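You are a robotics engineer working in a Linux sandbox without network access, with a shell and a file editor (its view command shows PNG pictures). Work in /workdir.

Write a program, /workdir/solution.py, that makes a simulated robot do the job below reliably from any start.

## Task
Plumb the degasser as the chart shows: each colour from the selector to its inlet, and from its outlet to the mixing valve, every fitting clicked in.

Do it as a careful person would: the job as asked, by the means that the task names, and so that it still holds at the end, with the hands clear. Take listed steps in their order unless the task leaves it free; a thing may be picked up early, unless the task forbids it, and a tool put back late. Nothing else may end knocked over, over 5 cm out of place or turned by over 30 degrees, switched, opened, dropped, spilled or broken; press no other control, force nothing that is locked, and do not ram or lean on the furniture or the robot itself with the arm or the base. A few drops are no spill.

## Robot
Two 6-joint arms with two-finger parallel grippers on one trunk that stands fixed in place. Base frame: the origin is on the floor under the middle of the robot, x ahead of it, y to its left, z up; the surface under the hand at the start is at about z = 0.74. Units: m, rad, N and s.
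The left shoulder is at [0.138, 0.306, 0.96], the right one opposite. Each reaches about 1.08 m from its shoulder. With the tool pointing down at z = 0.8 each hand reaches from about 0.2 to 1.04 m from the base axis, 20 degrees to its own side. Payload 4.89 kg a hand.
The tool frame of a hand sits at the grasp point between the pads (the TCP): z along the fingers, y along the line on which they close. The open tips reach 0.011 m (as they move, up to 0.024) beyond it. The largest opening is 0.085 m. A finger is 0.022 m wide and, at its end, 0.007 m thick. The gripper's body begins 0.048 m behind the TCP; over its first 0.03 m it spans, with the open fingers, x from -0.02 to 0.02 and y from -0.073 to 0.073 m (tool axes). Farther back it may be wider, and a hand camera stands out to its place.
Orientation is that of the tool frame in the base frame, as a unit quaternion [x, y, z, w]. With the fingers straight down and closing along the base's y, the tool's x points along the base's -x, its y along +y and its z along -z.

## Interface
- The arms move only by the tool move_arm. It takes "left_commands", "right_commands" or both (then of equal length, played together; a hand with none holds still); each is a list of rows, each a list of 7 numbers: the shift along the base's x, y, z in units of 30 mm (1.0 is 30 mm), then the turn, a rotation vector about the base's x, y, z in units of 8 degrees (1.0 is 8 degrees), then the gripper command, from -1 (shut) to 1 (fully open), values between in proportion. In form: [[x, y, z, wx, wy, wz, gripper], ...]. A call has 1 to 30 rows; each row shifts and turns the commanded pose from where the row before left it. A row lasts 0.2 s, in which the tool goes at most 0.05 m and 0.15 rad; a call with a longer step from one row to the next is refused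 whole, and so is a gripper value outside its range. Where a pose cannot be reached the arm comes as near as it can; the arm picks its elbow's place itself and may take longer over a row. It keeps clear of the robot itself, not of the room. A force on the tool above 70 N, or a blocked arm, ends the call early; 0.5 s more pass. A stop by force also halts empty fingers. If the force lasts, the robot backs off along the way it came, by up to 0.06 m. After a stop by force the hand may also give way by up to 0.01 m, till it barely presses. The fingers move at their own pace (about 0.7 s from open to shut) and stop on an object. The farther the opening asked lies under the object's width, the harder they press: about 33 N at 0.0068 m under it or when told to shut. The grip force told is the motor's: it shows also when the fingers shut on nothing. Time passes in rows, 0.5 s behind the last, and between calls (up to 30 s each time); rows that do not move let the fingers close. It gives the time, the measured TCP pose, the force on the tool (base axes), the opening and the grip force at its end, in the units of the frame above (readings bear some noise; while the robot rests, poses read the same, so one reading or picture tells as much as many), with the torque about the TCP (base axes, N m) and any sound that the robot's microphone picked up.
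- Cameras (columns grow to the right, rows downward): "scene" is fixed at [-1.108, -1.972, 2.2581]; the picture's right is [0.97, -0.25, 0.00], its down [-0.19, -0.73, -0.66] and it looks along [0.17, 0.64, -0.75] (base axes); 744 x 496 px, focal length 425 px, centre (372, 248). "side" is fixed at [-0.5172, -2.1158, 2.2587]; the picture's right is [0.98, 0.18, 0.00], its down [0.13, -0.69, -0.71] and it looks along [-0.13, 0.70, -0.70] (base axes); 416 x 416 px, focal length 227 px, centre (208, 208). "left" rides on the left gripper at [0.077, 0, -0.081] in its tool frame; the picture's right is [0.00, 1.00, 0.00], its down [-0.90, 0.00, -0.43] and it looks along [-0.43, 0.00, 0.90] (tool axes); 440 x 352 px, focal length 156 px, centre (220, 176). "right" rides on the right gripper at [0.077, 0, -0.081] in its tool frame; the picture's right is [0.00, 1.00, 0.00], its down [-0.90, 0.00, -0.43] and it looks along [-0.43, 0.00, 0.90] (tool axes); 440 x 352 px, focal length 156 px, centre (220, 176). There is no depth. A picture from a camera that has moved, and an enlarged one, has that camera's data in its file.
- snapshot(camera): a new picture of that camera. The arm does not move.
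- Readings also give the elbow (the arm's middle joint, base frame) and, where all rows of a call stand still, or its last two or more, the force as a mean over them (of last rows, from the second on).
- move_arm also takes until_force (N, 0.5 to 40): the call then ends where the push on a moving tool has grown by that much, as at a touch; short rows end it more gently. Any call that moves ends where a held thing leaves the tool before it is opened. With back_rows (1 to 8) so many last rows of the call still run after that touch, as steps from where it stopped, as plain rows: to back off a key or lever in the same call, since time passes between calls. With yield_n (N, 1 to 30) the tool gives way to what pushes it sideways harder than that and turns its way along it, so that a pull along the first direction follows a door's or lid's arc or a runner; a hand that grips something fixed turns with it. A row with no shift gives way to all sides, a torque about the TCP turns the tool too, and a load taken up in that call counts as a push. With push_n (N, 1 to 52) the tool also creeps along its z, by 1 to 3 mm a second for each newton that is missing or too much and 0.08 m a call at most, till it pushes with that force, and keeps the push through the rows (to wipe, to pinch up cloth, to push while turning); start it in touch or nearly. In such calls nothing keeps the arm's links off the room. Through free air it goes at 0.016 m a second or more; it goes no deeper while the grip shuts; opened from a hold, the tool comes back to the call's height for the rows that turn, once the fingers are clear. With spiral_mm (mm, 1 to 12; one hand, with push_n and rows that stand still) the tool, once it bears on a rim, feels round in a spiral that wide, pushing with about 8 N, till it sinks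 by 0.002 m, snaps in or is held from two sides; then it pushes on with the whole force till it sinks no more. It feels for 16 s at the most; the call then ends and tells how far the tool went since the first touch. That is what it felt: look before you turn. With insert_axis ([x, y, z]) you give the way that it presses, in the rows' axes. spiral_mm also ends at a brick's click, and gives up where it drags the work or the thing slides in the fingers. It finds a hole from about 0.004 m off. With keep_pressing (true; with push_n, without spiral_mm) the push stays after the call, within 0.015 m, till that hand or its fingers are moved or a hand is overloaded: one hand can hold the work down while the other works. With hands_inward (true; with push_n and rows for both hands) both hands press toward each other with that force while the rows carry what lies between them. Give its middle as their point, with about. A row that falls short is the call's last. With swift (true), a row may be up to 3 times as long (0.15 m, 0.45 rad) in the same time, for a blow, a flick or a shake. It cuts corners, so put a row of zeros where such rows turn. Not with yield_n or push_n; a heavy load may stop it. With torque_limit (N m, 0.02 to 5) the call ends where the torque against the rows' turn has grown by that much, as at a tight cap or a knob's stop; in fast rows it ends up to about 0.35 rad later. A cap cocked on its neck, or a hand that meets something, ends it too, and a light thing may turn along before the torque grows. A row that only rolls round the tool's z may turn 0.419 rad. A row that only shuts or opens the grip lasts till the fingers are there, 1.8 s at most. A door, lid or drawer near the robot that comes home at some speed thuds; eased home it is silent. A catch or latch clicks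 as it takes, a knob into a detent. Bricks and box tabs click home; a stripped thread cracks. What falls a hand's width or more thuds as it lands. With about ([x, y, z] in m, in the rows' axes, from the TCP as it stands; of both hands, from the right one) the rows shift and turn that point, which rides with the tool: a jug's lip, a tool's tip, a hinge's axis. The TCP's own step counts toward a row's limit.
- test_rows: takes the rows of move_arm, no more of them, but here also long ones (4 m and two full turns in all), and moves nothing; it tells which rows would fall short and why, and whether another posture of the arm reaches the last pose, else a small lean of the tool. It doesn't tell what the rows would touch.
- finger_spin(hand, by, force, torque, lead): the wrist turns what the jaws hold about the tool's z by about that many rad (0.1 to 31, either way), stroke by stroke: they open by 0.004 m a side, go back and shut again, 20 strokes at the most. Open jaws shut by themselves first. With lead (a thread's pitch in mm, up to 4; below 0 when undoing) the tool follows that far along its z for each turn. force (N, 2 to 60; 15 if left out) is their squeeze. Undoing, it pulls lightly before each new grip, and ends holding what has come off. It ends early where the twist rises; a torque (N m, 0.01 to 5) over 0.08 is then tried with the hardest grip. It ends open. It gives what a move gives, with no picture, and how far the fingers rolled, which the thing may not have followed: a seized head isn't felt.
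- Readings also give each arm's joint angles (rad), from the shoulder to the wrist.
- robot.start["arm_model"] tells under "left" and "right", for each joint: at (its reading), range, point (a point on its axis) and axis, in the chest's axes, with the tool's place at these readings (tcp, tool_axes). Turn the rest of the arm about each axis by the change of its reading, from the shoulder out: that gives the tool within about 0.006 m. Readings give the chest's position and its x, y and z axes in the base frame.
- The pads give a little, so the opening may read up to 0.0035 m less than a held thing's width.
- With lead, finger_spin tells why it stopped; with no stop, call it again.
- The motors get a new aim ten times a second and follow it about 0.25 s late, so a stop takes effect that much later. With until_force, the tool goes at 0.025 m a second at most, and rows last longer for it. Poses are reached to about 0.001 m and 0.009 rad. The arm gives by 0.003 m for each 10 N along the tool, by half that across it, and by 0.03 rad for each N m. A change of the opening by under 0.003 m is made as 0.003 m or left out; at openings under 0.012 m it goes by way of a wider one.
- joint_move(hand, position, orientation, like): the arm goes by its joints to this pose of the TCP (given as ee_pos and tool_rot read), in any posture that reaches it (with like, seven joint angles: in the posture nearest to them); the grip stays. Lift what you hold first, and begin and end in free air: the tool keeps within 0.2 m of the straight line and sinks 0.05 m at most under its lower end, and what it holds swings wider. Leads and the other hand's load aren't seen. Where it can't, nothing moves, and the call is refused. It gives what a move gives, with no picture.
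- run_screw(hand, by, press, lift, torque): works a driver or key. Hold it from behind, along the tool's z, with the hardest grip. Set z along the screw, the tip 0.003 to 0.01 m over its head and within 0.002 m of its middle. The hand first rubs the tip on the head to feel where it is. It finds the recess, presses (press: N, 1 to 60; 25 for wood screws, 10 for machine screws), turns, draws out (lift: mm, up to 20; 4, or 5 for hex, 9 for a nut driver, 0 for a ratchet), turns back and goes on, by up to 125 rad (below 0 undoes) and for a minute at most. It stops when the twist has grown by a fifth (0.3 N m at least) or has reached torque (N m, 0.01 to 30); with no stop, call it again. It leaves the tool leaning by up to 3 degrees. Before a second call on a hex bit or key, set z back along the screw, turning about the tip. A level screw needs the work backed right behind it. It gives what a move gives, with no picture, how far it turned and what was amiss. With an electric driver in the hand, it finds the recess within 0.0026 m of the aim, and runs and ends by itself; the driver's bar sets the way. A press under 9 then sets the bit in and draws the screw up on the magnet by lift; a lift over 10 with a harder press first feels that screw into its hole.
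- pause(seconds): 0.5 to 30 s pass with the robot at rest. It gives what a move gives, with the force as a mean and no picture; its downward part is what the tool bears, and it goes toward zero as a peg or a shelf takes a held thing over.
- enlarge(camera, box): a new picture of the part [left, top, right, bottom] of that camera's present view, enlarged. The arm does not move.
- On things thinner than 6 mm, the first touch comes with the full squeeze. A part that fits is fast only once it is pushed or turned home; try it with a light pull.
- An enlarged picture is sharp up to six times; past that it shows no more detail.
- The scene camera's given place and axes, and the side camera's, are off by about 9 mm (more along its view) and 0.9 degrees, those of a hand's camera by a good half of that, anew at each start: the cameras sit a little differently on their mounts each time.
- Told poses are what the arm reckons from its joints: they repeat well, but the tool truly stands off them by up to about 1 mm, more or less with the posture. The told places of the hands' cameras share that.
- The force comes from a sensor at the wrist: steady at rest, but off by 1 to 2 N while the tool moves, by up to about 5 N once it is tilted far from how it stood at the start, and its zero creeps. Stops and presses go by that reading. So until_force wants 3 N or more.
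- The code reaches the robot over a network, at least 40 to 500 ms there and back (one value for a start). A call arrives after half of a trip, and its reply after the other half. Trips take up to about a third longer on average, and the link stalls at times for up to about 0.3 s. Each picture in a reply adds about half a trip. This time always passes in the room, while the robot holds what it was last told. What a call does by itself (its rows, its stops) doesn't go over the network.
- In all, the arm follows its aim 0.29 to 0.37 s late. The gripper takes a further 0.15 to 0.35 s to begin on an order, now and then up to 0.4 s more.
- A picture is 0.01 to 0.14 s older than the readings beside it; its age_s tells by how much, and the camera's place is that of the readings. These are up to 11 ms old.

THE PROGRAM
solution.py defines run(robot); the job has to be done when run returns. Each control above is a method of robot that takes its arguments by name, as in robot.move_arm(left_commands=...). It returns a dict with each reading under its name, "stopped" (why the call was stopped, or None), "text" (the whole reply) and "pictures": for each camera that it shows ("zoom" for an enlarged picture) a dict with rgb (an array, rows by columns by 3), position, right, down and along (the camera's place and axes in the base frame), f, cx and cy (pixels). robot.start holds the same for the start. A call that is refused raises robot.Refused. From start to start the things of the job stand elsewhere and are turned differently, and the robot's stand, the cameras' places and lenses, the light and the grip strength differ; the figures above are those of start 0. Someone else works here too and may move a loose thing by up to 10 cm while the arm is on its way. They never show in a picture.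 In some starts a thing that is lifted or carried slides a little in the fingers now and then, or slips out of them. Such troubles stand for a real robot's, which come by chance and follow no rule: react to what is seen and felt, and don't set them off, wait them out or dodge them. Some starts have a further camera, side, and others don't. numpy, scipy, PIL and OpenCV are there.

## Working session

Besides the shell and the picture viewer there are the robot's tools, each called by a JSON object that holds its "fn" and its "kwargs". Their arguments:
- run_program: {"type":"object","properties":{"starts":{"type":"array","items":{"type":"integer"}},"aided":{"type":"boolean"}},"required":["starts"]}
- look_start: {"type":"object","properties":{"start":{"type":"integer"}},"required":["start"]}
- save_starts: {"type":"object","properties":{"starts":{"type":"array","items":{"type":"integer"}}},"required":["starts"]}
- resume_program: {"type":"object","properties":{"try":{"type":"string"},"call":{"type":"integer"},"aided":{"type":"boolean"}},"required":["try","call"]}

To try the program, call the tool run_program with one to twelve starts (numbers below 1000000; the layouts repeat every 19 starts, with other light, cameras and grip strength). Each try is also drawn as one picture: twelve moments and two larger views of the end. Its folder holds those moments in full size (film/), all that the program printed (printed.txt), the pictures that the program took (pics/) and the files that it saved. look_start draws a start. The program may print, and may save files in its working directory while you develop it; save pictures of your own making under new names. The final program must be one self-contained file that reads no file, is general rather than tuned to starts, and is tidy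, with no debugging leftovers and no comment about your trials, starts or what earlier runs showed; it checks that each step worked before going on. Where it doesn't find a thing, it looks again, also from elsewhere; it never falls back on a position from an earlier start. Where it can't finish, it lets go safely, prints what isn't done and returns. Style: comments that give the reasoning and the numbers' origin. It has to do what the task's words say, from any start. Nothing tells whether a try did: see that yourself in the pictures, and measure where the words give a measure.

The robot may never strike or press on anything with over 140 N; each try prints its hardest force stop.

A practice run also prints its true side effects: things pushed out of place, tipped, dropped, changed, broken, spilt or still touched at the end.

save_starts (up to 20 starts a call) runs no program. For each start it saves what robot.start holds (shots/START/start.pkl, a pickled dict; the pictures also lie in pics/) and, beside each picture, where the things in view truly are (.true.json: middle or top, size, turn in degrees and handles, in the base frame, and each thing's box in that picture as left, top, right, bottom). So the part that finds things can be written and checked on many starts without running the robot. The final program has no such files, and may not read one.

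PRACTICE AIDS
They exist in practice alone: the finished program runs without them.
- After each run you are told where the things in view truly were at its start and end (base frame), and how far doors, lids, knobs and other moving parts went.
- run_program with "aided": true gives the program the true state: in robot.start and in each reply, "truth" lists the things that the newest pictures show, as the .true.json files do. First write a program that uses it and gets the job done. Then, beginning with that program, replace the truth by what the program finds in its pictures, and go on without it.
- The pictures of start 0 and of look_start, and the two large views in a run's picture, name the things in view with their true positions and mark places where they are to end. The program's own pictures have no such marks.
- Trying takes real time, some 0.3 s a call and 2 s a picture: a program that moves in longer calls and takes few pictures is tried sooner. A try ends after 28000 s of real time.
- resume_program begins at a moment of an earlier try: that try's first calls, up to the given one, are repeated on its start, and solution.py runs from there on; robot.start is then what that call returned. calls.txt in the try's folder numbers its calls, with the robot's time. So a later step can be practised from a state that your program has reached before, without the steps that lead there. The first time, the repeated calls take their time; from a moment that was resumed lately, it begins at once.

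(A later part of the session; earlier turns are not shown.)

```bash
cd /workdir && sed -n 1,520p w/main.py
```

```text
from collections import Counter
from dataclasses import dataclass, replace
from itertools import islice, product

import cv2
import numpy as np
from scipy import ndimage
from scipy.optimize import least_squares
from scipy.spatial.transform import Rotation

COLOURS = ("red", "yellow", "blue")
UP = np.array([0.0, 0.0, 1.0])

BENCH_Z = 0.74
PORT_RISE = 0.048
BODY_R, BODY_HALF = 0.007, 0.011
FITTING_HALF = 0.021
TUBE_R = 0.0016
TUBE_LENGTH = 0.42
FITTING_PARTS = (
    ((-BODY_HALF, 0.006), (-0.010, BODY_R), (0.010, BODY_R), (BODY_HALF, 0.006)),
    ((-FITTING_HALF, 0.003), (-BODY_HALF, 0.0045)),
    ((-0.046, TUBE_R), (-FITTING_HALF, TUBE_R)))
RING_INNER, RING_OUTER = 0.0065, 0.0115
PORT_SIDEWAYS = np.array([0.262, 0.226, 0.190, 0.095, 0.057, 0.019, -0.019, -0.057, -0.095, -0.190, -0.226, -0.262])
PORT_BOX = np.array([0, 0, 0, 1, 1, 1, 1, 1, 1, 2, 2, 2])
PORT_COLOUR = np.array([0, 1, 2, 0, 0, 1, 1, 2, 2, 0, 1, 2])
CAMERA = np.array([0.077, 0.0, -0.081])
FULL_OPENING = 0.085
LINES = ((0, 3), (1, 5), (2, 7), (4, 9), (6, 10), (8, 11))
USUAL_ORDER = (5, 6, 0, 1, 3, 11, 10, 8, 7, 2, 4, 9)
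BOX_HEIGHT = 0.10
WALL = 0.515
SHOULDER = np.array([0.06, 0.42])
FINGERTIP = np.array([0.011, 0.007, 0.024])
GRIP_OPENING = 0.021
LOW_GRIP = (11, 0.015, 0.0008)
HIGH_GRIP = (11, 0.015, 0.0035)
SHIFTING_GRIPS = ((8, 0.010, 0.0036), (0, 0.011, 0.0036), (20, 0.008, 0.0036), (30, 0.006, 0.0036))


def heading(yaw, pitch=0.0):
    return np.array([np.cos(yaw) * np.cos(pitch), np.sin(yaw) * np.cos(pitch), np.sin(pitch)])


def tool_rotation(yaw=0.0, tilt=0.0):
    return Rotation.from_euler("ZY", [yaw, np.pi - tilt])


def wrapped(angle):
    return (angle + np.pi) % (2 * np.pi) - np.pi


def turned(offsets, yaw):
    return offsets[..., :2] @ np.array([heading(yaw)[:2], heading(yaw + np.pi / 2)[:2]]).T


def segment_distance(points, start, end):
    share = np.clip((points - start) @ (end - start) / ((end - start) @ (end - start) + 1e-12), 0, 1)
    return np.linalg.norm(points - start - share[..., None] * (end - start), axis=-1)


# ---------------------------------------------------------------- pictures

def colour_maps(rgb, balance):
    r, g, b = cv2.split(cv2.GaussianBlur(rgb.astype(np.float32), (0, 0), 0.6) / np.float32(balance))
    total = r + g + b + 12
    u, w = (r - g) / total, (g - b) / total
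    red = (u - 0.48 * np.maximum(w, 0)) / 0.36
    return np.clip(np.dstack([red, w / 0.22, -w / 0.22]), 0, 1.2)


class View:
    def __init__(self, picture, balance):
        self.told_position = np.array(picture["position"], float)
        self.told_axes = np.array([picture["right"], picture["down"], picture["along"]], float).T
        self.position, self.axes = self.told_position, self.told_axes
        self.f, self.centre = picture["f"], np.array([picture["cx"], picture["cy"]]) - 0.5
        self.rgb = np.asarray(picture["rgb"])
        self.maps = colour_maps(self.rgb, balance)

    def correct(self, mount):
        self.position = self.told_position + self.told_axes @ mount[:3]
        self.axes = self.told_axes @ Rotation.from_rotvec(mount[3:]).as_matrix()
        return self

    def project(self, points):
        local = (points - self.position) @ self.axes
        return self.centre + self.f * local[..., :2] / np.maximum(local[..., 2:], 1e-3)

    def pixels_per_metre(self, point):
        return self.f / ((point - self.position) @ self.axes[:, 2])

    def sample(self, points, image=None):
        image = self.maps if image is None else image
        uv = self.project(points).astype(np.float32)
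        values = cv2.remap(image, uv[..., 0], uv[..., 1], cv2.INTER_LINEAR, borderMode=cv2.BORDER_REPLICATE)
        seen = np.all((uv > -0.5) & (uv < np.array(image.shape[1::-1]) - 0.5), axis=-1)
        return values * seen[..., None], seen


def plane_grid(origin, first_axis, first_range, second_axis, second_range):
    return origin + first_range[:, None, None] * first_axis + second_range[None, :, None] * second_axis


def bench_colour(picture):
    view = View(picture, (1, 1, 1))
    grid = plane_grid(UP * BENCH_Z, heading(0), np.arange(0.35, 0.52, 0.004), heading(np.pi / 2), np.arange(-0.3, 0.4, 0.004))
    rgb, seen = view.sample(grid, view.rgb.astype(np.float32))
    rgb = rgb[seen & (rgb.max(axis=-1) < 240)]
    return np.median(rgb / (rgb[:, 1:2] + 1), axis=0) if len(rgb) > 200 else None


# ---------------------------------------------------------------- ports

@dataclass
class Row:
    origin: np.ndarray
    yaw: float
    shifts: np.ndarray

    @property
    def inward(self):
        return heading(self.yaw)

    @property
    def leftward(self):
        return heading(self.yaw + np.pi / 2)

    @property
    def bench_z(self):
        return self.origin[2] - PORT_RISE

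    def port(self, k):
        inward, leftward = self.shifts[PORT_BOX[k]]
        return self.origin + inward * self.inward + (PORT_SIDEWAYS[k] + leftward) * self.leftward

    def point(self, inward, leftward, height):
        return self.origin + inward * self.inward + leftward * self.leftward + (height - PORT_RISE) * UP

    def local(self, point):
        offset = point - self.origin
        return np.stack([offset @ self.inward, offset @ self.leftward, offset[..., 2] + PORT_RISE], axis=-1)

    def seat(self, k):
        return Fitting(PORT_COLOUR[k], self.port(k) - BODY_HALF * self.inward, self.yaw, port=k)


def find_row(view):
    cell = 0.003
    xs, ys = np.arange(0.35, 1.0, cell), np.arange(-0.6, 0.8, cell)
    z = BENCH_Z + PORT_RISE
    maps, _ = view.sample(plane_grid(UP * z, heading(0), xs, heading(np.pi / 2), ys))
    maps = cv2.GaussianBlur(maps, (0, 0), 0.005 / cell)
    strongest = maps.max(axis=2)
    best_score, best_row = 0.1, None
    for yaw in np.radians(np.arange(-15, 15.1, 1.5)):
        across = heading(yaw + np.pi / 2)[:2] / cell

        def at(image, sideways):
            return np.roll(image, -np.round(sideways * across).astype(int), axis=(0, 1))
        for scale in (0.97, 1.0, 1.03):
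            score = sum(np.minimum(at(maps[..., c], s * scale), 0.5) for c, s in zip(PORT_COLOUR, PORT_SIDEWAYS)) / 12
            score -= sum(at(strongest, s) for s in (-0.31, -0.142, 0.142, 0.31)) / 8
            i, j = np.unravel_index(score.argmax(), score.shape)
            if score[i, j] > best_score:
                best_score, best_row = score[i, j], Row(np.array([xs[i], ys[j], z]), yaw, np.zeros((3, 2)))
    return best_row


def find_ring(view, row, k, reach):
    cell = 0.0005
    span = np.arange(-32, 33) * cell
    radius = np.hypot(*np.meshgrid(span, span))
    template = cv2.GaussianBlur(((radius > RING_INNER) & (radius < RING_OUTER)).astype(np.float32), (0, 0), 2)
    steps = int(reach / cell)
    span = np.arange(-32 - steps, 33 + steps) * cell
    maps, seen = view.sample(plane_grid(row.port(k), UP, span, row.leftward, span))
    match = cv2.matchTemplate(np.ascontiguousarray(maps[..., PORT_COLOUR[k]]), template, cv2.TM_CCOEFF_NORMED)
    i, j = np.unravel_index(match.argmax(), match.shape)
    if match[i, j] < 0.6 or not (0 < min(i, j) and max(i, j) < 2 * steps) or not seen[i:i + 65, j:j + 65].all():
        return None

    def peak(before, top, after):
        return 0.5 * (after - before) / (2 * top - before - after + 1e-9)
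    up, left = i + peak(*match[i - 1:i + 2, j]) - steps, j + peak(*match[i, j - 1:j + 2]) - steps
    return view.project(row.port(k) + cell * (up * UP + left * row.leftward))


def adjust(views, row, mount, reach):
    sightings = []
    for view in views:
        rings = {k: find_ring(view.correct(mount), row, k, reach) for k in range(12)}
        rings = {k: pixel for k, pixel in rings.items() if pixel is not None}
        if rings:
            sightings.append((view, list(rings), np.array(list(rings.values()))))

    def unpack(q):
        return Row(q[6:9], q[9], np.array([q[10:12], (0, 0), q[12:14]])), q[:6]

    def residuals(q):
        trial_row, trial_mount = unpack(q)
        ports = np.array([trial_row.port(k) for k in range(12)])
        errors = [(view.correct(trial_mount).project(ports[ks]) - pixels).ravel() / 0.3 for view, ks, pixels in sightings]
        return np.concatenate(errors + [q[:3] / 0.006, q[3:6] / 0.012, q[10:] / 0.005, [(q[8] - BENCH_Z - PORT_RISE) / 0.01]])
    found = least_squares(residuals, np.r_[mount, row.origin, row.yaw, row.shifts[0], row.shifts[2]], loss="soft_l1", x_scale=0.001)
    counts = np.bincount(np.array([PORT_BOX[k] for _, ks, _ in sightings for k in ks], int), minlength=3)
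    return *unpack(found.x), counts, 0.3 * float(np.median(np.abs(found.fun)))


# ---------------------------------------------------------------- fittings

@dataclass
class Fitting:
    colour: int
    centre: np.ndarray
    yaw: float
    pitch: float = 0.0
    quality: float = 1.0
    port: int = None

    @property
    def axis(self):
        return heading(self.yaw, self.pitch)

    @property
    def tail(self):
        return self.centre - FITTING_HALF * self.axis


def outline_distance(view, centre, axis, pixels):
    side = np.cross(UP, axis)
    side /= np.linalg.norm(side)
    angles = np.linspace(0, 2 * np.pi, 16, endpoint=False)[:, None]
    rim = np.cos(angles) * side + np.sin(angles) * np.cross(axis, side)
    nearest = np.inf
    for part in FITTING_PARTS:
        points = view.project(np.vstack([centre + s * axis + r * rim for s, r in part]))
        hull = points[cv2.convexHull(points.astype(np.float32), clockwise=False, returnPoints=False).ravel()]
        edges = np.roll(hull, -1, axis=0) - hull
        normals = edges[:, ::-1] * [1, -1] / (np.linalg.norm(edges, axis=1, keepdims=True) + 1e-9)
        nearest = np.minimum(nearest, (pixels @ normals.T - np.sum(hull * normals, axis=1)).max(axis=1))
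    return nearest / view.pixels_per_metre(centre)


def fit_outline(views, guess, spread):
    masks = []
    for view in views:
        reach = int(0.002 * view.pixels_per_metre(guess.centre)) + 1
        along = view.project(guess.centre) - view.project(guess.tail)
        across = np.round(reach * along[::-1] * [1, -1] / np.linalg.norm(along)).astype(int)
        bar = cv2.line(np.zeros((2 * reach + 1,) * 2, np.uint8), (reach - across).tolist(), (reach + across).tolist(), 1)
        own = cv2.morphologyEx(view.maps[..., guess.colour], cv2.MORPH_CLOSE, bar)
        hidden = np.delete(view.maps, guess.colour, axis=2).max(axis=2) > 0.45
        masks.append((np.clip((own - 0.25) / 0.4, 0, 1), hidden))
    prior = pose = np.r_[guess.centre, guess.yaw, guess.pitch]
    unit = np.array([0.001, 0.001, 0.001, 0.05, 0.05])
    for band, soft in ((0.009, 0.0008), (0.004, 0.0004), (0.002, 0.0002)):
        centre, axis = pose[:3], heading(*pose[3:])
        patches = []
        for view, (own, hidden) in zip(views, masks):
            step = max(1, int(soft * view.pixels_per_metre(centre)))
            rows, cols = np.mgrid[0:own.shape[0]:step, 0:own.shape[1]:step]
            pixels = np.c_[cols.ravel(), rows.ravel()][~hidden[rows, cols].ravel()]
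            middle, end = view.project(np.array([centre, centre - 0.032 * axis]))
            pixels = pixels[(pixels - end) @ (middle - end) > 0]
            pixels = pixels[np.abs(outline_distance(view, centre, axis, pixels)) < band]
            if len(pixels) < 50:
                return Fitting(guess.colour, guess.centre, guess.yaw, guess.pitch, 0.0)
            patches.append((view, pixels, own[pixels[:, 1], pixels[:, 0]]))
        weight = 0.03 * np.sqrt(sum(len(patch[1]) for patch in patches))

        def residuals(steps):
            q = pose + (steps - 1) * unit
            errors = [0.5 - 0.5 * np.tanh(outline_distance(view, q[:3], heading(*q[3:]), pixels) / (1.5 * soft)) - seen
                      for view, pixels, seen in patches]
            return np.concatenate(errors + [weight * (q - prior) / spread])
        found = least_squares(residuals, np.ones(5), diff_step=0.02, max_nfev=15, xtol=1e-3, ftol=1e-4)
        pose = pose + (found.x - 1) * unit
    return Fitting(guess.colour, pose[:3], pose[3], pose[4], 1 - 2 * float(np.mean(np.abs(found.fun[:-5]))))


class Plan:
    """Colour maps of pictures laid flat on the plane of lying fittings, one cell per millimetre."""
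    CELL = 0.001
    STRIDE = 0.005

    def __init__(self, views, row, inward_range, leftward_range):
        self.row = row
        self.corner = np.array([inward_range[0], leftward_range[0]])
        grid = plane_grid(row.point(0, 0, BODY_R), row.inward, np.arange(*inward_range, self.CELL),
                          row.leftward, np.arange(*leftward_range, self.CELL))
        samples = [view.sample(grid) for view in views]
        cover = sum(seen.astype(np.float32) for _, seen in samples)
        self.maps = sum(values for values, _ in samples) / np.maximum(cover, 1)[..., None]
        self.views, self.eye = views, views[0].position

    def cell(self, point):
        eye, point = self.row.local(self.eye), self.row.local(point)
        flat = eye + (point - eye) * (eye[2] - BODY_R) / (eye[2] - point[2])
        return (flat[:2] - self.corner) / self.CELL

    def point(self, cell):
        return self.row.point(*(self.corner + np.asarray(cell) * self.CELL), BODY_R)

    def fittings(self, colour, seated):
        own = np.minimum(self.maps[..., colour], 0.8) / 0.8
        other = np.minimum(np.delete(self.maps, colour, axis=2).max(axis=2), 0.8) / 0.8
        filled = np.minimum(own + 0.6 * other, 1)
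        thick = cv2.GaussianBlur(own, (0, 0), 4)
        peaks = np.argwhere((thick > 0.5) & (thick == ndimage.maximum_filter(thick, 9)))
        along, across = (a.ravel() for a in np.mgrid[-31:18:2, -12:13:2])
        body = (np.abs(along) <= 10) & (np.abs(across) <= 6)
        tail = (along < -11) & (np.abs(across) <= np.where(along > -20, 2, 0))
        clear = np.where(np.abs(along) <= 13, np.abs(across) >= 10, (along > 0) | (np.abs(across) >= 7))
        turns = np.radians(np.arange(-180, 180, 5))[:, None, None]
        shifts = np.mgrid[-8:9:2, -8:9:2].reshape(2, 1, -1, 1)
        offsets = shifts + np.array([along * np.cos(turns) - across * np.sin(turns), along * np.sin(turns) + across * np.cos(turns)])
        found = []
        for peak in peaks[np.argsort(-thick[tuple(peaks.T)])][:30]:
            cells = np.round(offsets + peak.reshape(2, 1, 1, 1)).astype(int)
            cells = tuple(np.clip(c, 0, n - 1) for c, n in zip(cells, own.shape))
            inside, outside = filled[cells], own[cells]
            score = (0.7 * inside[..., body].mean(-1) + 0.3 * inside[..., tail].mean(-1)
                     - 0.6 * outside[..., clear & (along > 13)].mean(-1) - 0.8 * outside[..., clear & (along <= 13)].mean(-1))
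            turn, shift = np.unravel_index(score.argmax(), score.shape)
            centre = self.point(peak + shifts[:, 0, shift, 0])
            quality = score.max() - 0.2 * (self.row.local(centre)[0] < -0.31)
            found.append(Fitting(colour, centre, self.row.yaw + turns[turn, 0, 0], quality=quality))
        plugs = [self.point(self.cell(self.row.seat(k).centre)) for k in seated]
        found = [f for f in found if all(np.linalg.norm(f.centre - plug) > 0.022 for plug in plugs)]
        kept = []
        for fitting in sorted(found, key=lambda f: -f.quality):
            if fitting.quality > 0.45 and all(np.linalg.norm(fitting.centre - f.centre) > 0.012 for f in kept):
                kept.append(fitting)
        return kept

    def clutter(self, fitting):
        cells = np.argwhere(self.maps.max(axis=2) > 0.45)
        colours = self.maps[tuple(cells.T)].argmax(axis=1)
        offsets = (cells - self.cell(fitting.centre)) * self.CELL
        along, across = turned(offsets, fitting.yaw - self.row.yaw).T
        half_width = np.where(along > -0.016, 0.010, 0.007 + 0.25 * np.maximum(-0.025 - along, 0))
        own = (colours == fitting.colour) & (np.abs(across) < half_width) & (-0.11 < along) & (along < 0.016)
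        nose = (colours < 2) & (np.abs(across) < 0.006) & (np.abs(along - 0.017) < 0.009)
        return offsets[~own & ~nose]

    def crowded(self, fitting):
        along, across = turned(self.clutter(fitting), fitting.yaw - self.row.yaw).T
        return np.count_nonzero((-0.028 < along) & (along < 0.011) & (np.abs(across) < 0.019)) > 10

    def filled(self, k):
        grid = plane_grid(self.row.port(k), self.row.inward, np.arange(-0.026, -0.001, 0.002), self.row.leftward, np.arange(-0.005, 0.0051, 0.001))
        for view in self.views:
            maps, seen = view.sample(grid)
            if seen.all():
                note_fill(k, np.mean(np.sort(maps[..., PORT_COLOUR[k]], axis=1)[:, -5] > 0.45))
                return np.mean(np.sort(maps[..., PORT_COLOUR[k]], axis=1)[:, -5] > 0.45) > 0.6
        return None

    def follow(self, fitting):
        own = self.maps[..., fitting.colour]
        ridge = cv2.GaussianBlur(own - cv2.morphologyEx(own, cv2.MORPH_OPEN, np.ones((25, 25), np.uint8)), (0, 0), 1)
        other = np.delete(self.maps, fitting.colour, axis=2).max(axis=2)
        miss = 1 - np.maximum(np.minimum(ridge / 0.55, 1), 0.5 * np.minimum(other / 0.55, 1))
        bends = np.radians([-24, -16, -10, -6, -3, 0, 3, 6, 10, 16, 24])
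        aside, askew = np.mgrid[-3:4:1.5, -0.3:0.31:0.1].reshape(2, -1)
        yaw = fitting.yaw - self.row.yaw
        angle = yaw + np.pi + askew
        paths = (self.cell(fitting.tail) + aside[:, None] * heading(yaw + np.pi / 2)[:2])[:, None]
        bend, cost = np.zeros(len(angle)), np.zeros(len(angle))
        while True:
            parent = np.repeat(np.arange(len(angle)), len(bends))
            new_bend = np.tile(bends, len(angle))
            angle = angle[parent] + new_bend
            cell = paths[parent, -1] + self.STRIDE / self.CELL * np.c_[np.cos(angle), np.sin(angle)]
            cost = (cost[parent] + ndimage.map_coordinates(miss, cell.T, order=1, cval=0.7)
                    + 2 * new_bend ** 2 + 8 * (new_bend - bend[parent]) ** 2)
            order = np.argsort(cost)[:12000]
            state = np.round(np.c_[cell[order] / 1.5, angle[order] / 0.08]).astype(np.int64) @ [1 << 32, 1 << 16, 1]
            keep = order[np.sort(np.unique(state, return_index=True)[1])[:3000]]
            paths = np.concatenate([paths[parent[keep]], cell[keep, None]], axis=1)
            angle, bend, cost = angle[keep], new_bend[keep], cost[keep]
            yield paths, angle, cost

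    def course(self, fitting, length):
        paths, _, _ = next(islice(self.follow(fitting), int(length / self.STRIDE), None))
        return np.array([self.point(cell) for cell in paths[0]])

    def trace(self, start, ends):
        best = np.full(len(ends), np.inf)
        for length, (paths, angle, cost) in zip(np.arange(self.STRIDE, 1.25 * TUBE_LENGTH, self.STRIDE), self.follow(start)):
            for n, end in enumerate(ends):
                gap = np.linalg.norm(paths[:, -1] - self.cell(end.tail), axis=1)
                kink = wrapped(angle + self.row.yaw - end.yaw)
                total = cost * TUBE_LENGTH / length + (gap / 4) ** 2 + (kink / 0.4) ** 2 + ((length - TUBE_LENGTH) / 0.015) ** 2
                best[n] = min(best[n], total.min())
        return best


# ---------------------------------------------------------------- planning

@dataclass
class Step:
    fitting: Fitting
    port: int
    partner: Fitting


def pair_up(plan, ends, before):
    def moved(pair):
        return min((sum(min(np.linalg.norm(f.centre - g.centre), 0.04) for f, g in zip(pair, order))
                    for tube in before for order in (tube, tube[::-1])), default=0.08)

    def out_of_line(f, g):
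        offset = g.centre - f.centre
        return min(((np.linalg.norm(offset) - 0.054) / 0.005) ** 2 + (offset @ f.axis / 0.008) ** 2 + (wrapped(f.yaw - g.yaw) / 0.1) ** 2, 20)
    options = [option for option in (((0, 1), (2, 3)), ((0, 2), (1, 3)), ((0, 3), (1, 2)))
               if all(ends[i].port is None or ends[j].port is None for i, j in option)]
    tubes = [[[ends[i], ends[j]] for i, j in option] for option in options]
    shifts = np.array([sum(map(moved, pairs)) for pairs in tubes])
    if shifts.min() < 0.05 and np.sort(shifts)[1] > shifts.min() + 0.03:
        return tubes[shifts.argmin()]
    traced = np.array([plan.trace(end, ends) for end in ends])
    costs = [sum(min(traced[i, j], traced[j, i], 80) + out_of_line(ends[i], ends[j]) for i, j in option) for option in options]
    note('pairing', ends[0].colour, np.round(costs), mm(shifts, 0))
    return tubes[np.argmin(costs + shifts / 0.002)]


def shadow(row, port, other_end, points):
    side = PORT_SIDEWAYS[port]
    knee, foot = np.array([-0.05, side]), np.array([-0.20, side + np.clip(0.4 * (other_end - side), -0.12, 0.12)])
    beside_fitting = (points[..., 0] > -0.075) & (np.abs(points[..., 1] - side) < 0.042)
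    return beside_fitting | (segment_distance(points, knee, foot) < 0.023)


def covered_by(row, step, points):
    mate = sum(next(line for line in LINES if step.port in line)) - step.port
    if step.partner.port is None:
        return shadow(row, step.port, row.local(step.partner.centre)[1], points)
    return shadow(row, step.port, PORT_SIDEWAYS[mate], points) | shadow(row, mate, PORT_SIDEWAYS[step.port], points)


def in_the_way(row, step, steps):
    found = []
    for other in steps:
        place = row.local(other.fitting.centre)[:2]
        dragged = other.fitting is step.partner and abs(place[1] - PORT_SIDEWAYS[step.port]) > 0.28
        if other is not step and (place[0] > -0.095 if dragged else covered_by(row, step, place)):
            found.append(other)
    return found


def free_spot(plan, step, near, steps, blocked):
    row, fitting = plan.row, step.fitting
    start, partner = row.local(near)[:2], row.local(step.partner.centre)[:2]
    yaw = np.clip(wrapped(fitting.yaw - row.yaw), -0.45, 0.45)
    clutter = plan.clutter(fitting) + row.local(fitting.centre)[:2]
    clutter = clutter[np.abs(clutter - start).max(axis=1) < 0.25]
    leftward = np.sign(PORT_SIDEWAYS[step.port] - PORT_SIDEWAYS[sum(next(line for line in LINES if step.port in line)) - step.port])

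    before = [other for other in steps if other is blocked or (USUAL_ORDER.index(other.port) < USUAL_ORDER.index(step.port) and other.fitting is not step.partner)]

    def cost(spot):
        along, across = turned(clutter - spot, yaw).T
        beneath = np.count_nonzero((-0.036 < along) & (along < 0.026) & (np.abs(across) < 0.025))
        beneath += 2 * np.count_nonzero((-0.03 < along) & (along < 0.02) & (np.abs(across) < 0.02))
        swept = np.count_nonzero((segment_distance(clutter, start, spot) < 0.01) & (np.linalg.norm(clutter - start, axis=1) > 0.02))
        return (np.linalg.norm(spot - start) / 0.05 + abs(spot[1] - PORT_SIDEWAYS[step.port]) / 0.12 + beneath / 120 + swept / 120
                + sum((5 if other is blocked else 1.2) * covered_by(row, other, spot) for other in before)
                + 3 * (np.linalg.norm(spot - row.local(fitting.centre)[:2]) < 0.025)
                + 10 * (np.linalg.norm(row.point(spot[0] - 0.07, spot[1], 0)[:2] - SHOULDER) < 0.285)
                + 5 * (np.linalg.norm(spot - partner) > 0.33) + 2 * (leftward * (spot[1] - partner[1]) < 0.02))
    spots = np.array(list(product(np.arange(-0.25, -0.104, 0.0145), np.clip(start[1] + np.arange(-0.12, 0.121, 0.006), -0.38, 0.345))))
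    return row.point(*min(spots, key=cost), BODY_R), row.yaw + yaw


def gripper_hull(opening):
    half = opening / 2
    levels = ((0.011, half + 0.007, 0.024), (0.0135, half + 0.028, -0.022), (0.0195, half + 0.015, -0.02), (0.02, 0.06, -0.04),
              (0.02, 0.07, -0.055), (0.02, 0.07, -0.07), (0.038, 0.06, -0.085), (0.038, 0.04, -0.11))
    points = [(sx * x, sy * y, z) for x, y, z in levels for sx in (-1, 1) for sy in (-1, 1)]
    return np.array(points + [CAMERA + (sx * 0.022, sy * 0.045, 0.015) for sx in (-1, 1) for sy in (-1, 1)])


def room_around(row, position, rotation, opening):
    inward, _, height = row.local(position + rotation.apply(gripper_hull(opening))).T
    wrist = position + rotation.apply([0, 0, -0.28])
    return min(np.maximum(-inward, height - BOX_HEIGHT).min(), WALL - 0.155 - row.local(wrist)[1],
               np.linalg.norm(wrist[:2] - SHOULDER) - 0.275)


@dataclass
class Grasp:
    held: Fitting
    position: np.ndarray
    rotation: Rotation
    opening: float
    tool_yaw: float

    def pose(self, centre, yaw):
        turn = Rotation.from_euler("ZYZ", [yaw, self.held.pitch, -self.held.yaw])
        return centre + turn.apply(self.position - self.held.centre), turn * self.rotation

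    def withdrawn(self, height):
        along = self.rotation.apply([0, 0, 1])
        return self.position + height * along / along[2], self.rotation


def make_grasp(row, fitting, point, yaw, lean, rear, height, opening=GRIP_OPENING):
    tool_yaw = row.yaw + wrapped(yaw - row.yaw + np.pi * (abs(wrapped(yaw - row.yaw)) > np.radians(100)))
    rotation = tool_rotation(tool_yaw, np.radians(lean))
    corner = row.point(*row.local(point)[:2], height) - rear * heading(tool_yaw)
    return Grasp(fitting, corner - rotation.apply(FINGERTIP * [1, 0, 1]), rotation, opening, tool_yaw)


def body_grasp(row, fitting, style):
    lean, rear, height = style
    return make_grasp(row, fitting, fitting.centre, fitting.yaw, lean + max(np.degrees(fitting.pitch), 0), rear, height)
```

```bash
cd /workdir && sed -n 520,950p w/main.py
```

```text
def tube_grasp(plan, fitting, wanted):
    row, course = plan.row, plan.course(fitting, 0.17)
    points = row.local(course)[:, :2]
    clutter = plan.clutter(fitting) + row.local(fitting.centre)[:2]
    clutter = clutter[np.min([segment_distance(clutter, *ends) for ends in zip(points, points[1:])], axis=0) > 0.004]
    choices = []
    for n in range(4, len(course) - 4):
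        direction = course[n - 2] - course[n + 2]
        grasp = make_grasp(row, fitting, course[n], np.arctan2(direction[1], direction[0]), 0, FINGERTIP[0], -0.001, 0.016)
        along, across = turned(clutter - points[n], grasp.tool_yaw - row.yaw).T
        cost = np.count_nonzero((np.abs(along) < 0.015) & (np.abs(across) < 0.018)) / 25 + abs(n * plan.STRIDE - wanted) / 0.04
        if room_around(row, grasp.position, grasp.rotation, grasp.opening) > 0.004:
            choices.append((cost + 3 * (points[n, 0] > -0.07), grasp))
    if not choices:
        raise Setback("the tube is out of reach")
    note('NOTE pinch', mm(row.local(min(choices, key=lambda c: c[0])[1].position), 0), round(min(c[0] for c in choices), 1))
    return min(choices, key=lambda choice: choice[0])[1]


def way_in(plan, grasp):
    row = plan.row
    clutter = plan.clutter(grasp.held)
    clutter = np.vstack([clutter, 0.85 * clutter])
    tips = (grasp.position + grasp.rotation.apply([0, 0, FINGERTIP[2]]) - grasp.held.centre) @ np.array([row.inward, row.leftward]).T

    def cost(offset):
        along, across = turned(clutter - tips - offset, grasp.tool_yaw - row.yaw).T
        shift = offset[0] * row.inward + offset[1] * row.leftward
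        blocked = room_around(row, grasp.position + shift, grasp.rotation, 0) < 0.004
        return np.count_nonzero((-0.024 < along) & (along < 0.013) & (np.abs(across) < 0.011)) / 20 + np.linalg.norm(offset) / 0.015 + 20 * blocked
    inward, leftward = min(np.mgrid[-0.036:0.0201:0.004, -0.036:0.0361:0.004].reshape(2, -1).T, key=cost)
    return inward * row.inward + leftward * row.leftward


# ---------------------------------------------------------------- the arm

class Setback(Exception):
    pass


class Unfinished(Exception):
    pass


class Arm:
    def __init__(self, robot, side):
        self.robot, self.side = robot, side
        self.reading = robot.start
        self.opening = FULL_OPENING
        self.heard, self.trouble = "", None
        self.balance, self.mount, self.whole_frame = None, np.zeros(6), None

    def read(self, name):
        return np.array(self.reading[f"{self.side}_{name}"], float)

    @property
    def position(self):
        return self.read("ee_pos")

    @property
    def rotation(self):
        return Rotation.from_quat(self.read("tool_rot"))

    def rows(self, poses, stride):
        rows, position, rotation = [], self.position, self.rotation
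        for next_position, next_rotation in poses:
            shift, turn = next_position - position, (next_rotation * rotation.inv()).as_rotvec()
            count = int(np.ceil(max(np.linalg.norm(shift) / stride, np.linalg.norm(turn) / 0.14, 1)))
            rows += [[*(shift / count / 0.03), *(np.degrees(turn) / count / 8), 2 * self.opening / FULL_OPENING - 1]] * count
            position, rotation = next_position, next_rotation
        return [[float(v) for v in row] for row in rows]

    def try_move(self, *poses, stride=0.04, rest=0, **options):
        rows = self.rows(poses + poses[-1:] * rest, stride)
        for first in range(0, len(rows), 30):
            self.reading = self.robot.move_arm(**{f"{self.side}_commands": rows[first:first + 30]}, **options)
            self.heard += str(self.reading.get("heard") or "")
            self.trouble = self.reading["stopped"] or ("out of reach" if "out of reach" in self.reading["text"] else None)
            if self.trouble:
                return False
        return True

    def move(self, *poses, **options):
        if not self.try_move(*poses, **options):
            raise Setback(self.trouble)

    def shift(self, by, **options):
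        return self.try_move((self.position + by, self.rotation), **options)

    def settle(self, position):
        for _ in range(4):
            error = position - self.position
            if np.linalg.norm(error) < 0.0005:
                break
            self.shift(0.8 * np.clip(error, -0.004, 0.004), rest=1)
        note('  settled', mm(position - self.position))

    def grip(self, opening):
        self.opening = opening
        self.shift(np.zeros(3), rest=2)

    def snapshot(self):
        picture = self.robot.snapshot(camera=self.side)["pictures"][self.side]
        self.whole_frame = picture, self.position, self.rotation
        return picture

    def look(self, box):
        picture = self.robot.enlarge(camera=self.side, box=[int(round(v)) for v in box])["pictures"]["zoom"]
        return View(picture, self.balance).correct(self.mount)

    def look_at(self, point, size):
        picture, position, rotation = self.whole_frame
        view = View(picture, self.balance).correct(self.mount)
        as_then = position + (rotation * self.rotation.inv()).apply(point - self.position)
        frame = np.array(view.rgb.shape[1::-1])
        half = frame / 2 * np.clip(view.pixels_per_metre(as_then) * size / frame[0], 1 / 6, 1)
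        corner = np.clip(view.project(as_then) - half, 0, frame - 2 * half)
        return self.look((*corner, *(corner + 2 * half)))


def camera_pose(position, yaw, tilt):
    rotation = tool_rotation(yaw, tilt)
    return position - rotation.apply(CAMERA), rotation


# ---------------------------------------------------------------- the job

class Job:
    def __init__(self, robot):
        self.arm, self.idle_arm = Arm(robot, "left"), Arm(robot, "right")
        self.row = None
        self.seated = set()
        self.tubes = {}
        self.tries, self.misses, self.shifts = Counter(), Counter(), Counter()
        self.grasp = None

    def park(self):
        arm = self.idle_arm
        arm.move((np.array([0.36, -0.70, 1.12]), tool_rotation()))

    def find_ports(self):
        arm = self.arm
        for x, y in ((0.33, 0.13), (0.42, 0.05), (0.30, 0.25), (0.45, -0.10)):
            arm.move(camera_pose(np.array([x, y, 1.08]), 0.0, np.radians(20)))
            picture = arm.snapshot()
            arm.balance = bench_colour(picture)
            if arm.balance is None:
                continue
            row, mount, views = find_row(View(picture, arm.balance)), np.zeros(6), []
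            if row is None:
                continue
            for sideways, yaw, tilt, slope, distance in ((0.17, 25, 25, 45, 0.24), (0, 35, 25, 45, 0.22), (0, 0, 5, 55, 0.22), (0, 0, 50, 35, 0.20),
                                                         (0, -35, 25, 45, 0.22), (-0.17, -10, 25, 45, 0.24)):
                yaw = row.yaw + np.radians(yaw)
                target = row.point(0, sideways, PORT_RISE)
                arm.move(camera_pose(target - distance * heading(yaw, -np.radians(slope)), yaw, np.radians(tilt)))
                views.append(arm.look((110, 50, 330, 226)))
                row, mount, counts, error = adjust(views, row, mount, 0.014)
            row, mount, counts, error = adjust(views, row, mount, 0.003)
            if counts.min() >= 3 and error < 0.3:
                self.row, arm.mount = row, mount
                return
        raise Unfinished("the ports were not found")

    def survey(self, sideways, back):
        arm, row = self.arm, self.row
        arm.move(camera_pose(row.point(-back, sideways, 0.42), row.yaw, 0.0))
        views = [arm.look((0, 0, 250, 200)), arm.look((190, 0, 440, 200))]
        plan = Plan(views, row, (-0.40, -0.003), (-0.50, 0.50))
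        self.seated = {k for k in range(12) if (k in self.seated if plan.filled(k) is None else plan.filled(k))}
        return plan

    def open_steps(self, plan):
        row, steps = self.row, []

        def leftward(fitting):
            return row.local(fitting.centre)[1]
        for colour in range(3):
            lines = [line for line in LINES if PORT_COLOUR[line[0]] == colour and not self.seated.issuperset(line)]
            ends = [row.seat(k) for line in lines for k in line if k in self.seated]
            ends += plan.fittings(colour, self.seated)[:2 * len(lines) - len(ends)] if lines else []
            if not lines or len(ends) < 2 * len(lines):
                continue
            tubes = pair_up(plan, ends, self.tubes.get(colour, ())) if len(lines) == 2 else [ends]
            tubes.sort(key=lambda tube: -sum(map(leftward, tube)))
            if any(end.port not in (None, *line) for tube, line in zip(tubes, lines) for end in tube):
                tubes.reverse()
            for tube, line in zip(tubes, lines):
                tube.sort(key=lambda end: -leftward(end))
                if any(end.port not in (None, k) for end, k in zip(tube, line)):
                    tube.reverse()
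                steps += [Step(tube[n], line[n], tube[1 - n]) for n in (0, 1) if tube[n].port is None]
            self.tubes[colour] = tubes
        return steps

    def difficulty(self, plan, step, steps):
        row = self.row
        start, goal, partner = row.local(step.fitting.centre)[1], PORT_SIDEWAYS[step.port], row.local(step.partner.centre)[1]
        crosses = step.partner.port is None and (start - partner) * (goal - partner) < 0
        return (0.05 * USUAL_ORDER.index(step.port) + 3 * (step.port in USUAL_ORDER[8:]) + 4 * crosses
                + len(in_the_way(row, step, steps)) + 0.8 * plan.crowded(step.fitting) + 0.3 * self.tries[step.port])

    def remember(self, step, fitting):
        for tube in self.tubes[fitting.colour]:
            tube[:] = [fitting if end is step.fitting else end for end in tube]

    def find_again(self, view, fitting):
        inward, leftward, _ = self.row.local(fitting.centre)
        plan = Plan([view], self.row, (inward - 0.075, min(inward + 0.075, -0.003)), (leftward - 0.075, leftward + 0.075))
        near = [f for f in plan.fittings(fitting.colour, self.seated) if np.linalg.norm(f.centre - fitting.centre) < 0.012]
        if not near:
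            raise Setback("the fitting has been moved")
        return plan, near[0]

    def close_up(self, fitting):
        arm, row = self.arm, self.row
        inward, leftward, _ = row.local(fitting.centre)
        arm.opening = GRIP_OPENING
        arm.move(camera_pose(row.point(inward, min(leftward, 0.34), 0.24), row.yaw, 0.0), rest=1)
        plan, fitting = self.find_again(arm.look_at(fitting.centre, 0.16), fitting)
        return plan, fit_outline(plan.views, fitting, np.array([0.005, 0.005, 0.0005, 0.2, 0.02]))

    def choose_grip(self, plan, fitting, port, for_port):
        row = self.row
        inward, leftward, _ = row.local(fitting.centre)
        styles = SHIFTING_GRIPS
        if inward > -0.07 and any(abs(PORT_SIDEWAYS[k] - leftward) < 0.04 for k in self.seated):
            styles = SHIFTING_GRIPS[::-1]
        elif for_port and abs(wrapped(fitting.yaw - row.yaw)) < np.radians(95):
            styles = (LOW_GRIP,) * (not plan.crowded(fitting)) + (HIGH_GRIP,) * (self.shifts[port] % 2) + styles
        for style in styles if self.misses[port] % 2 == 0 else ():
            grasp = body_grasp(row, fitting, style)
            if room_around(row, grasp.position, grasp.rotation, grasp.opening) > 0.004:
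                return style
        return None

    def take_body(self, plan, fitting, style):
        arm, row = self.arm, self.row
        grasp = body_grasp(row, fitting, style)
        arm.move(grasp.withdrawn(0.125), grasp.withdrawn(0.06), rest=1)
        slanted = arm.look_at(fitting.centre, 0.11)
        self.find_again(slanted, fitting)
        fitting = fit_outline([*plan.views, slanted], fitting, np.array([0.005, 0.005, 0.002, 0.2, 0.1]))
        note('lying', mm(row.local(fitting.centre)), deg(fitting.yaw), deg(fitting.pitch), round(fitting.quality, 2), truth(arm.robot, fitting.centre, row))
        if abs(fitting.pitch) < np.radians(2.5) and row.local(fitting.centre)[2] < BODY_R + 0.0015:
            fitting = replace(fitting, centre=row.point(*row.local(fitting.centre)[:2], BODY_R), pitch=0.0)
        grasp = body_grasp(row, fitting, style)
        self.close_on(grasp, way_in(plan, grasp) if plan.crowded(fitting) else np.zeros(3))
        if arm.read("grip_width") < 0.009:
            raise Setback("the fingers shut on nothing")

    def take_tube(self, fitting, wanted):
        arm = self.arm
        inward, leftward, _ = self.row.local(fitting.centre)
        plan = Plan([arm.look_at(fitting.centre, 0.40)], self.row, (inward - 0.2, -0.003), (leftward - 0.2, leftward + 0.2))
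        grasp = tube_grasp(plan, fitting, wanted)
        arm.move(grasp.withdrawn(0.125), grasp.withdrawn(0.06), rest=1)
        self.close_on(grasp, np.zeros(3))

    def close_on(self, grasp, aside):
        arm = self.arm
        low, rotation = grasp.withdrawn(0.012)
        if np.linalg.norm(aside) > 0.003:
            note('way in', mm(aside))
            arm.opening = 0.0
            arm.move((grasp.withdrawn(0.06)[0] + aside, rotation), stride=0.01, rest=2)
            arm.move((low + aside, rotation), (low, rotation), stride=0.005, until_force=5)
            arm.grip(grasp.opening)
        else:
            arm.opening = grasp.opening
            arm.move((low, rotation), stride=0.005, until_force=5, rest=1)
        arm.settle(low)
        if not arm.shift(grasp.position - arm.position, stride=0.003, until_force=4, rest=1):
            note('touch', mm(arm.position - grasp.position), arm.read('ft_force'))
        if (arm.position - grasp.position)[2] > 0.0036:
            raise Setback("something lies under a finger")
        arm.grip(0)
        note('grip', mm(arm.read('grip_width')), arm.read('grip_force'), arm.read('mean force'), mm(arm.position - grasp.position))
        sideways = arm.rotation.apply([0, 1, 0])
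        centre = grasp.held.centre + sideways * ((arm.position - grasp.position) @ sideways)
        self.grasp = replace(grasp, held=replace(grasp.held, centre=centre), position=arm.position)

    def check_hand(self):
        arm, grasp = self.arm, self.grasp
        position, rotation = arm.position, arm.rotation
        turn = rotation * grasp.rotation.inv()
        centre, axis = position + turn.apply(grasp.held.centre - grasp.position), turn.apply(grasp.held.axis)
        grid = plane_grid(centre, axis, np.arange(-0.032, 0.012, 0.00025), np.cross(UP, axis), np.arange(-0.0065, 0.0066, 0.0005))
        maps, _ = arm.look_at(centre, 0.06).sample(grid)
        colour = grasp.held.colour
        note('hand', round(float(np.mean(maps[48:, :, colour] > 0.4)), 2), round(float(np.mean(np.delete(maps, colour, axis=2)[48:].max(axis=2) > 0.5)), 2),
             truth(arm.robot, centre, self.row, Fitting(0, centre, np.arctan2(axis[1], axis[0]))))
        if abs(arm.read("grip_width") - 0.0138) > 0.0008 or np.mean(maps[48:, :, colour] > 0.4) < 0.4 or np.mean(np.delete(maps, colour, axis=2)[48:].max(axis=2) > 0.5) > 0.08:
            raise Setback("the fingers hold something else")

    def set_down(self, centre, yaw, height):
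        arm, grasp, row = self.arm, self.grasp, self.row
        turn = wrapped(yaw - grasp.held.yaw)
        turn = np.clip(grasp.tool_yaw - row.yaw + turn, -1.9, 1.9) - (grasp.tool_yaw - row.yaw)
        position, rotation = grasp.pose(centre, grasp.held.yaw + turn)
        note('set down', mm(row.local(centre), 0), deg(grasp.held.yaw + turn))
        lifted = arm.position + max(position[2] + height - arm.position[2], 0) * UP
        over = position + (lifted[2] - position[2]) * UP
        if not arm.try_move((lifted, arm.rotation), (over, rotation), stride=0.005, until_force=5):
            note('NOTE drag stopped', arm.trouble[-130:-70], mm(over - arm.position, 0))
        arm.shift((position[2] + 0.001 - arm.position[2]) * UP, stride=0.005, until_force=4, rest=1)
        self.let_go()
        return replace(grasp.held, centre=centre, yaw=grasp.held.yaw + turn)

    def let_go(self):
        arm = self.arm
        self.grasp = None
        arm.grip(max(arm.opening, GRIP_OPENING, arm.read("grip_width") + 0.005 * (arm.opening == 0)))
        rise = self.row.bench_z + 0.16 - arm.position[2]
        if rise > 0:
            along = arm.rotation.apply([0, 0, 1])
            arm.shift(0.4 * rise * along / along[2], stride=0.01)
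            arm.shift(0.6 * rise * along / along[2])

    def insert(self, port):
        arm, row, grasp = self.arm, self.row, self.grasp
        seat = row.seat(port).centre

        def pose(short, rise=0.0):
            return grasp.pose(seat - short * row.inward + rise * UP, row.yaw)
        self.check_hand()
        inward, leftward, _ = row.local(grasp.held.centre)
        lifted = grasp.pose(row.point(min(inward, -0.06), leftward, 0.072), grasp.held.yaw)
        arm.move(lifted, pose(0.06, 0.024), pose(0.032, 0.024), pose(0.028), pose(0.015), stride=0.005, until_force=5, rest=1)
        for left, up in ((0, 0), (0, 3), (0, -3), (3, 1.5), (-3, 1.5), (0, 6)):
            ready = pose(0.013)[0] + 0.001 * (left * row.leftward + up * UP)
            arm.move((ready, pose(0)[1]), stride=0.004, rest=1)
            arm.settle(ready)
            if self.press_home(pose(0)[0]):
                self.let_go()
                return
        raise Setback("the nose did not find the port")

    def press_home(self, home):
        arm, inward = self.arm, self.row.inward
        arm.shift(np.zeros(3), rest=2)
        unloaded, arm.heard = arm.read("mean force"), ""

        def nudge(by):
            force = arm.read("mean force") - unloaded
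            relief = np.clip((force - (force @ inward) * inward) / 7000, -0.001, 0.001)
            arm.move((arm.position + by * inward + relief, arm.rotation), stride=0.001, rest=2)
            note('push', mm((home - arm.position) @ inward), (arm.read("mean force") - unloaded).round(1), arm.heard, mm(arm.read('grip_width')))
            return (home - arm.position) @ inward, (unloaded - arm.read("mean force")) @ inward
        short, push = nudge(0.005)
        while "snap" not in arm.heard and short > -0.004 and push < (11 if short > 0.0075 else 27):
            short, push = nudge(0.002)
        for _ in range(3):
            if abs(push) > 2:
                short, push = nudge(-push / 3600)
        if "snap" in arm.heard or short < 0.001:
            return True
        arm.shift((short - 0.015) * inward, stride=0.002)
        if short < 0.007:
            raise Setback("the fitting jams in the port")
        return False

    def recover(self, plan, step, steps):
        arm, row = self.arm, self.row
        if self.grasp is not None and arm.read("grip_width") > 0.009:
            position, rotation = arm.position, arm.rotation
            centre = position + (rotation * self.grasp.rotation.inv()).apply(self.grasp.held.centre - self.grasp.position)
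            inward, _, height = row.local(centre)
            if height > 0.03 and inward > -0.03:
                arm.shift(-(0.03 + inward) * row.inward, stride=0.002, until_force=12)
                arm.shift((0.072 - height) * UP - 0.02 * row.inward, stride=0.01)
            self.remember(step, self.set_down(*free_spot(plan, step, centre, steps, None), 0.008))
        else:
            self.let_go()

    def work_on(self, plan, step, steps, blocked=None):
        note('==', 'port' if blocked is None else 'aside', step.port, 'call', len(self.arm.robot.log), 'seated', sorted(self.seated), '' if blocked is None else blocked.port)
        port = step.port
        try:
            near, fitting = self.close_up(step.fitting)
            style = self.choose_grip(near, fitting, port, blocked is None)
            note('above', mm(self.row.local(fitting.centre)), deg(fitting.yaw), round(fitting.quality, 2), 'crowded' * bool(near.crowded(fitting)), {LOW_GRIP: 'low', HIGH_GRIP: 'HIGH', None: 'TUBE'}.get(style) or f'lean{style[0]}')
            self.misses[port] += 1
            if style is None:
                self.take_tube(fitting, 0.025 + 0.02 * (self.tries[port] % 3))
            else:
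                self.take_body(near, fitting, style)
            self.misses[port] = 0
            self.shifts[port] += blocked is None
            if style in (LOW_GRIP, HIGH_GRIP):
                self.insert(port)
                self.seated.add(port)
                self.remember(step, self.row.seat(port))
            else:
                spot, yaw = free_spot(plan, step, fitting.centre, steps, blocked)
                self.remember(step, self.set_down(spot, fitting.yaw if style is None else yaw, 0.008))
        except Setback as setback:
            note('SETBACK', str(setback)[:90])
            self.recover(plan, step, steps)

    def plumb(self):
        viewpoints = ((0.0, 0.19), (0.15, 0.16), (-0.15, 0.16), (0.0, 0.10), (0.0, 0.30))
        in_vain = 0
        while sum(self.tries.values()) < 34 and in_vain < len(viewpoints):
            plan = self.survey(*viewpoints[in_vain])
            if len(self.seated) == 12:
                return
            steps = self.open_steps(plan)
            if not steps:
                note('NO STEPS', sorted(self.seated))
                in_vain += 1
                continue
            in_vain = 0
            step = min(steps, key=lambda s: self.difficulty(plan, s, steps))
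            self.tries[step.port] += 1
            obstacles = in_the_way(self.row, step, steps)
            if obstacles and self.tries[step.port] <= 4:
                self.work_on(plan, obstacles[0], steps, step)
            else:
                self.work_on(plan, step, steps)
        raise Unfinished(f"open ports {sorted(set(range(12)) - self.seated)}")

    def run(self):
        self.park()
        self.find_ports()
        keep_calibration(self)
        self.plumb()
```

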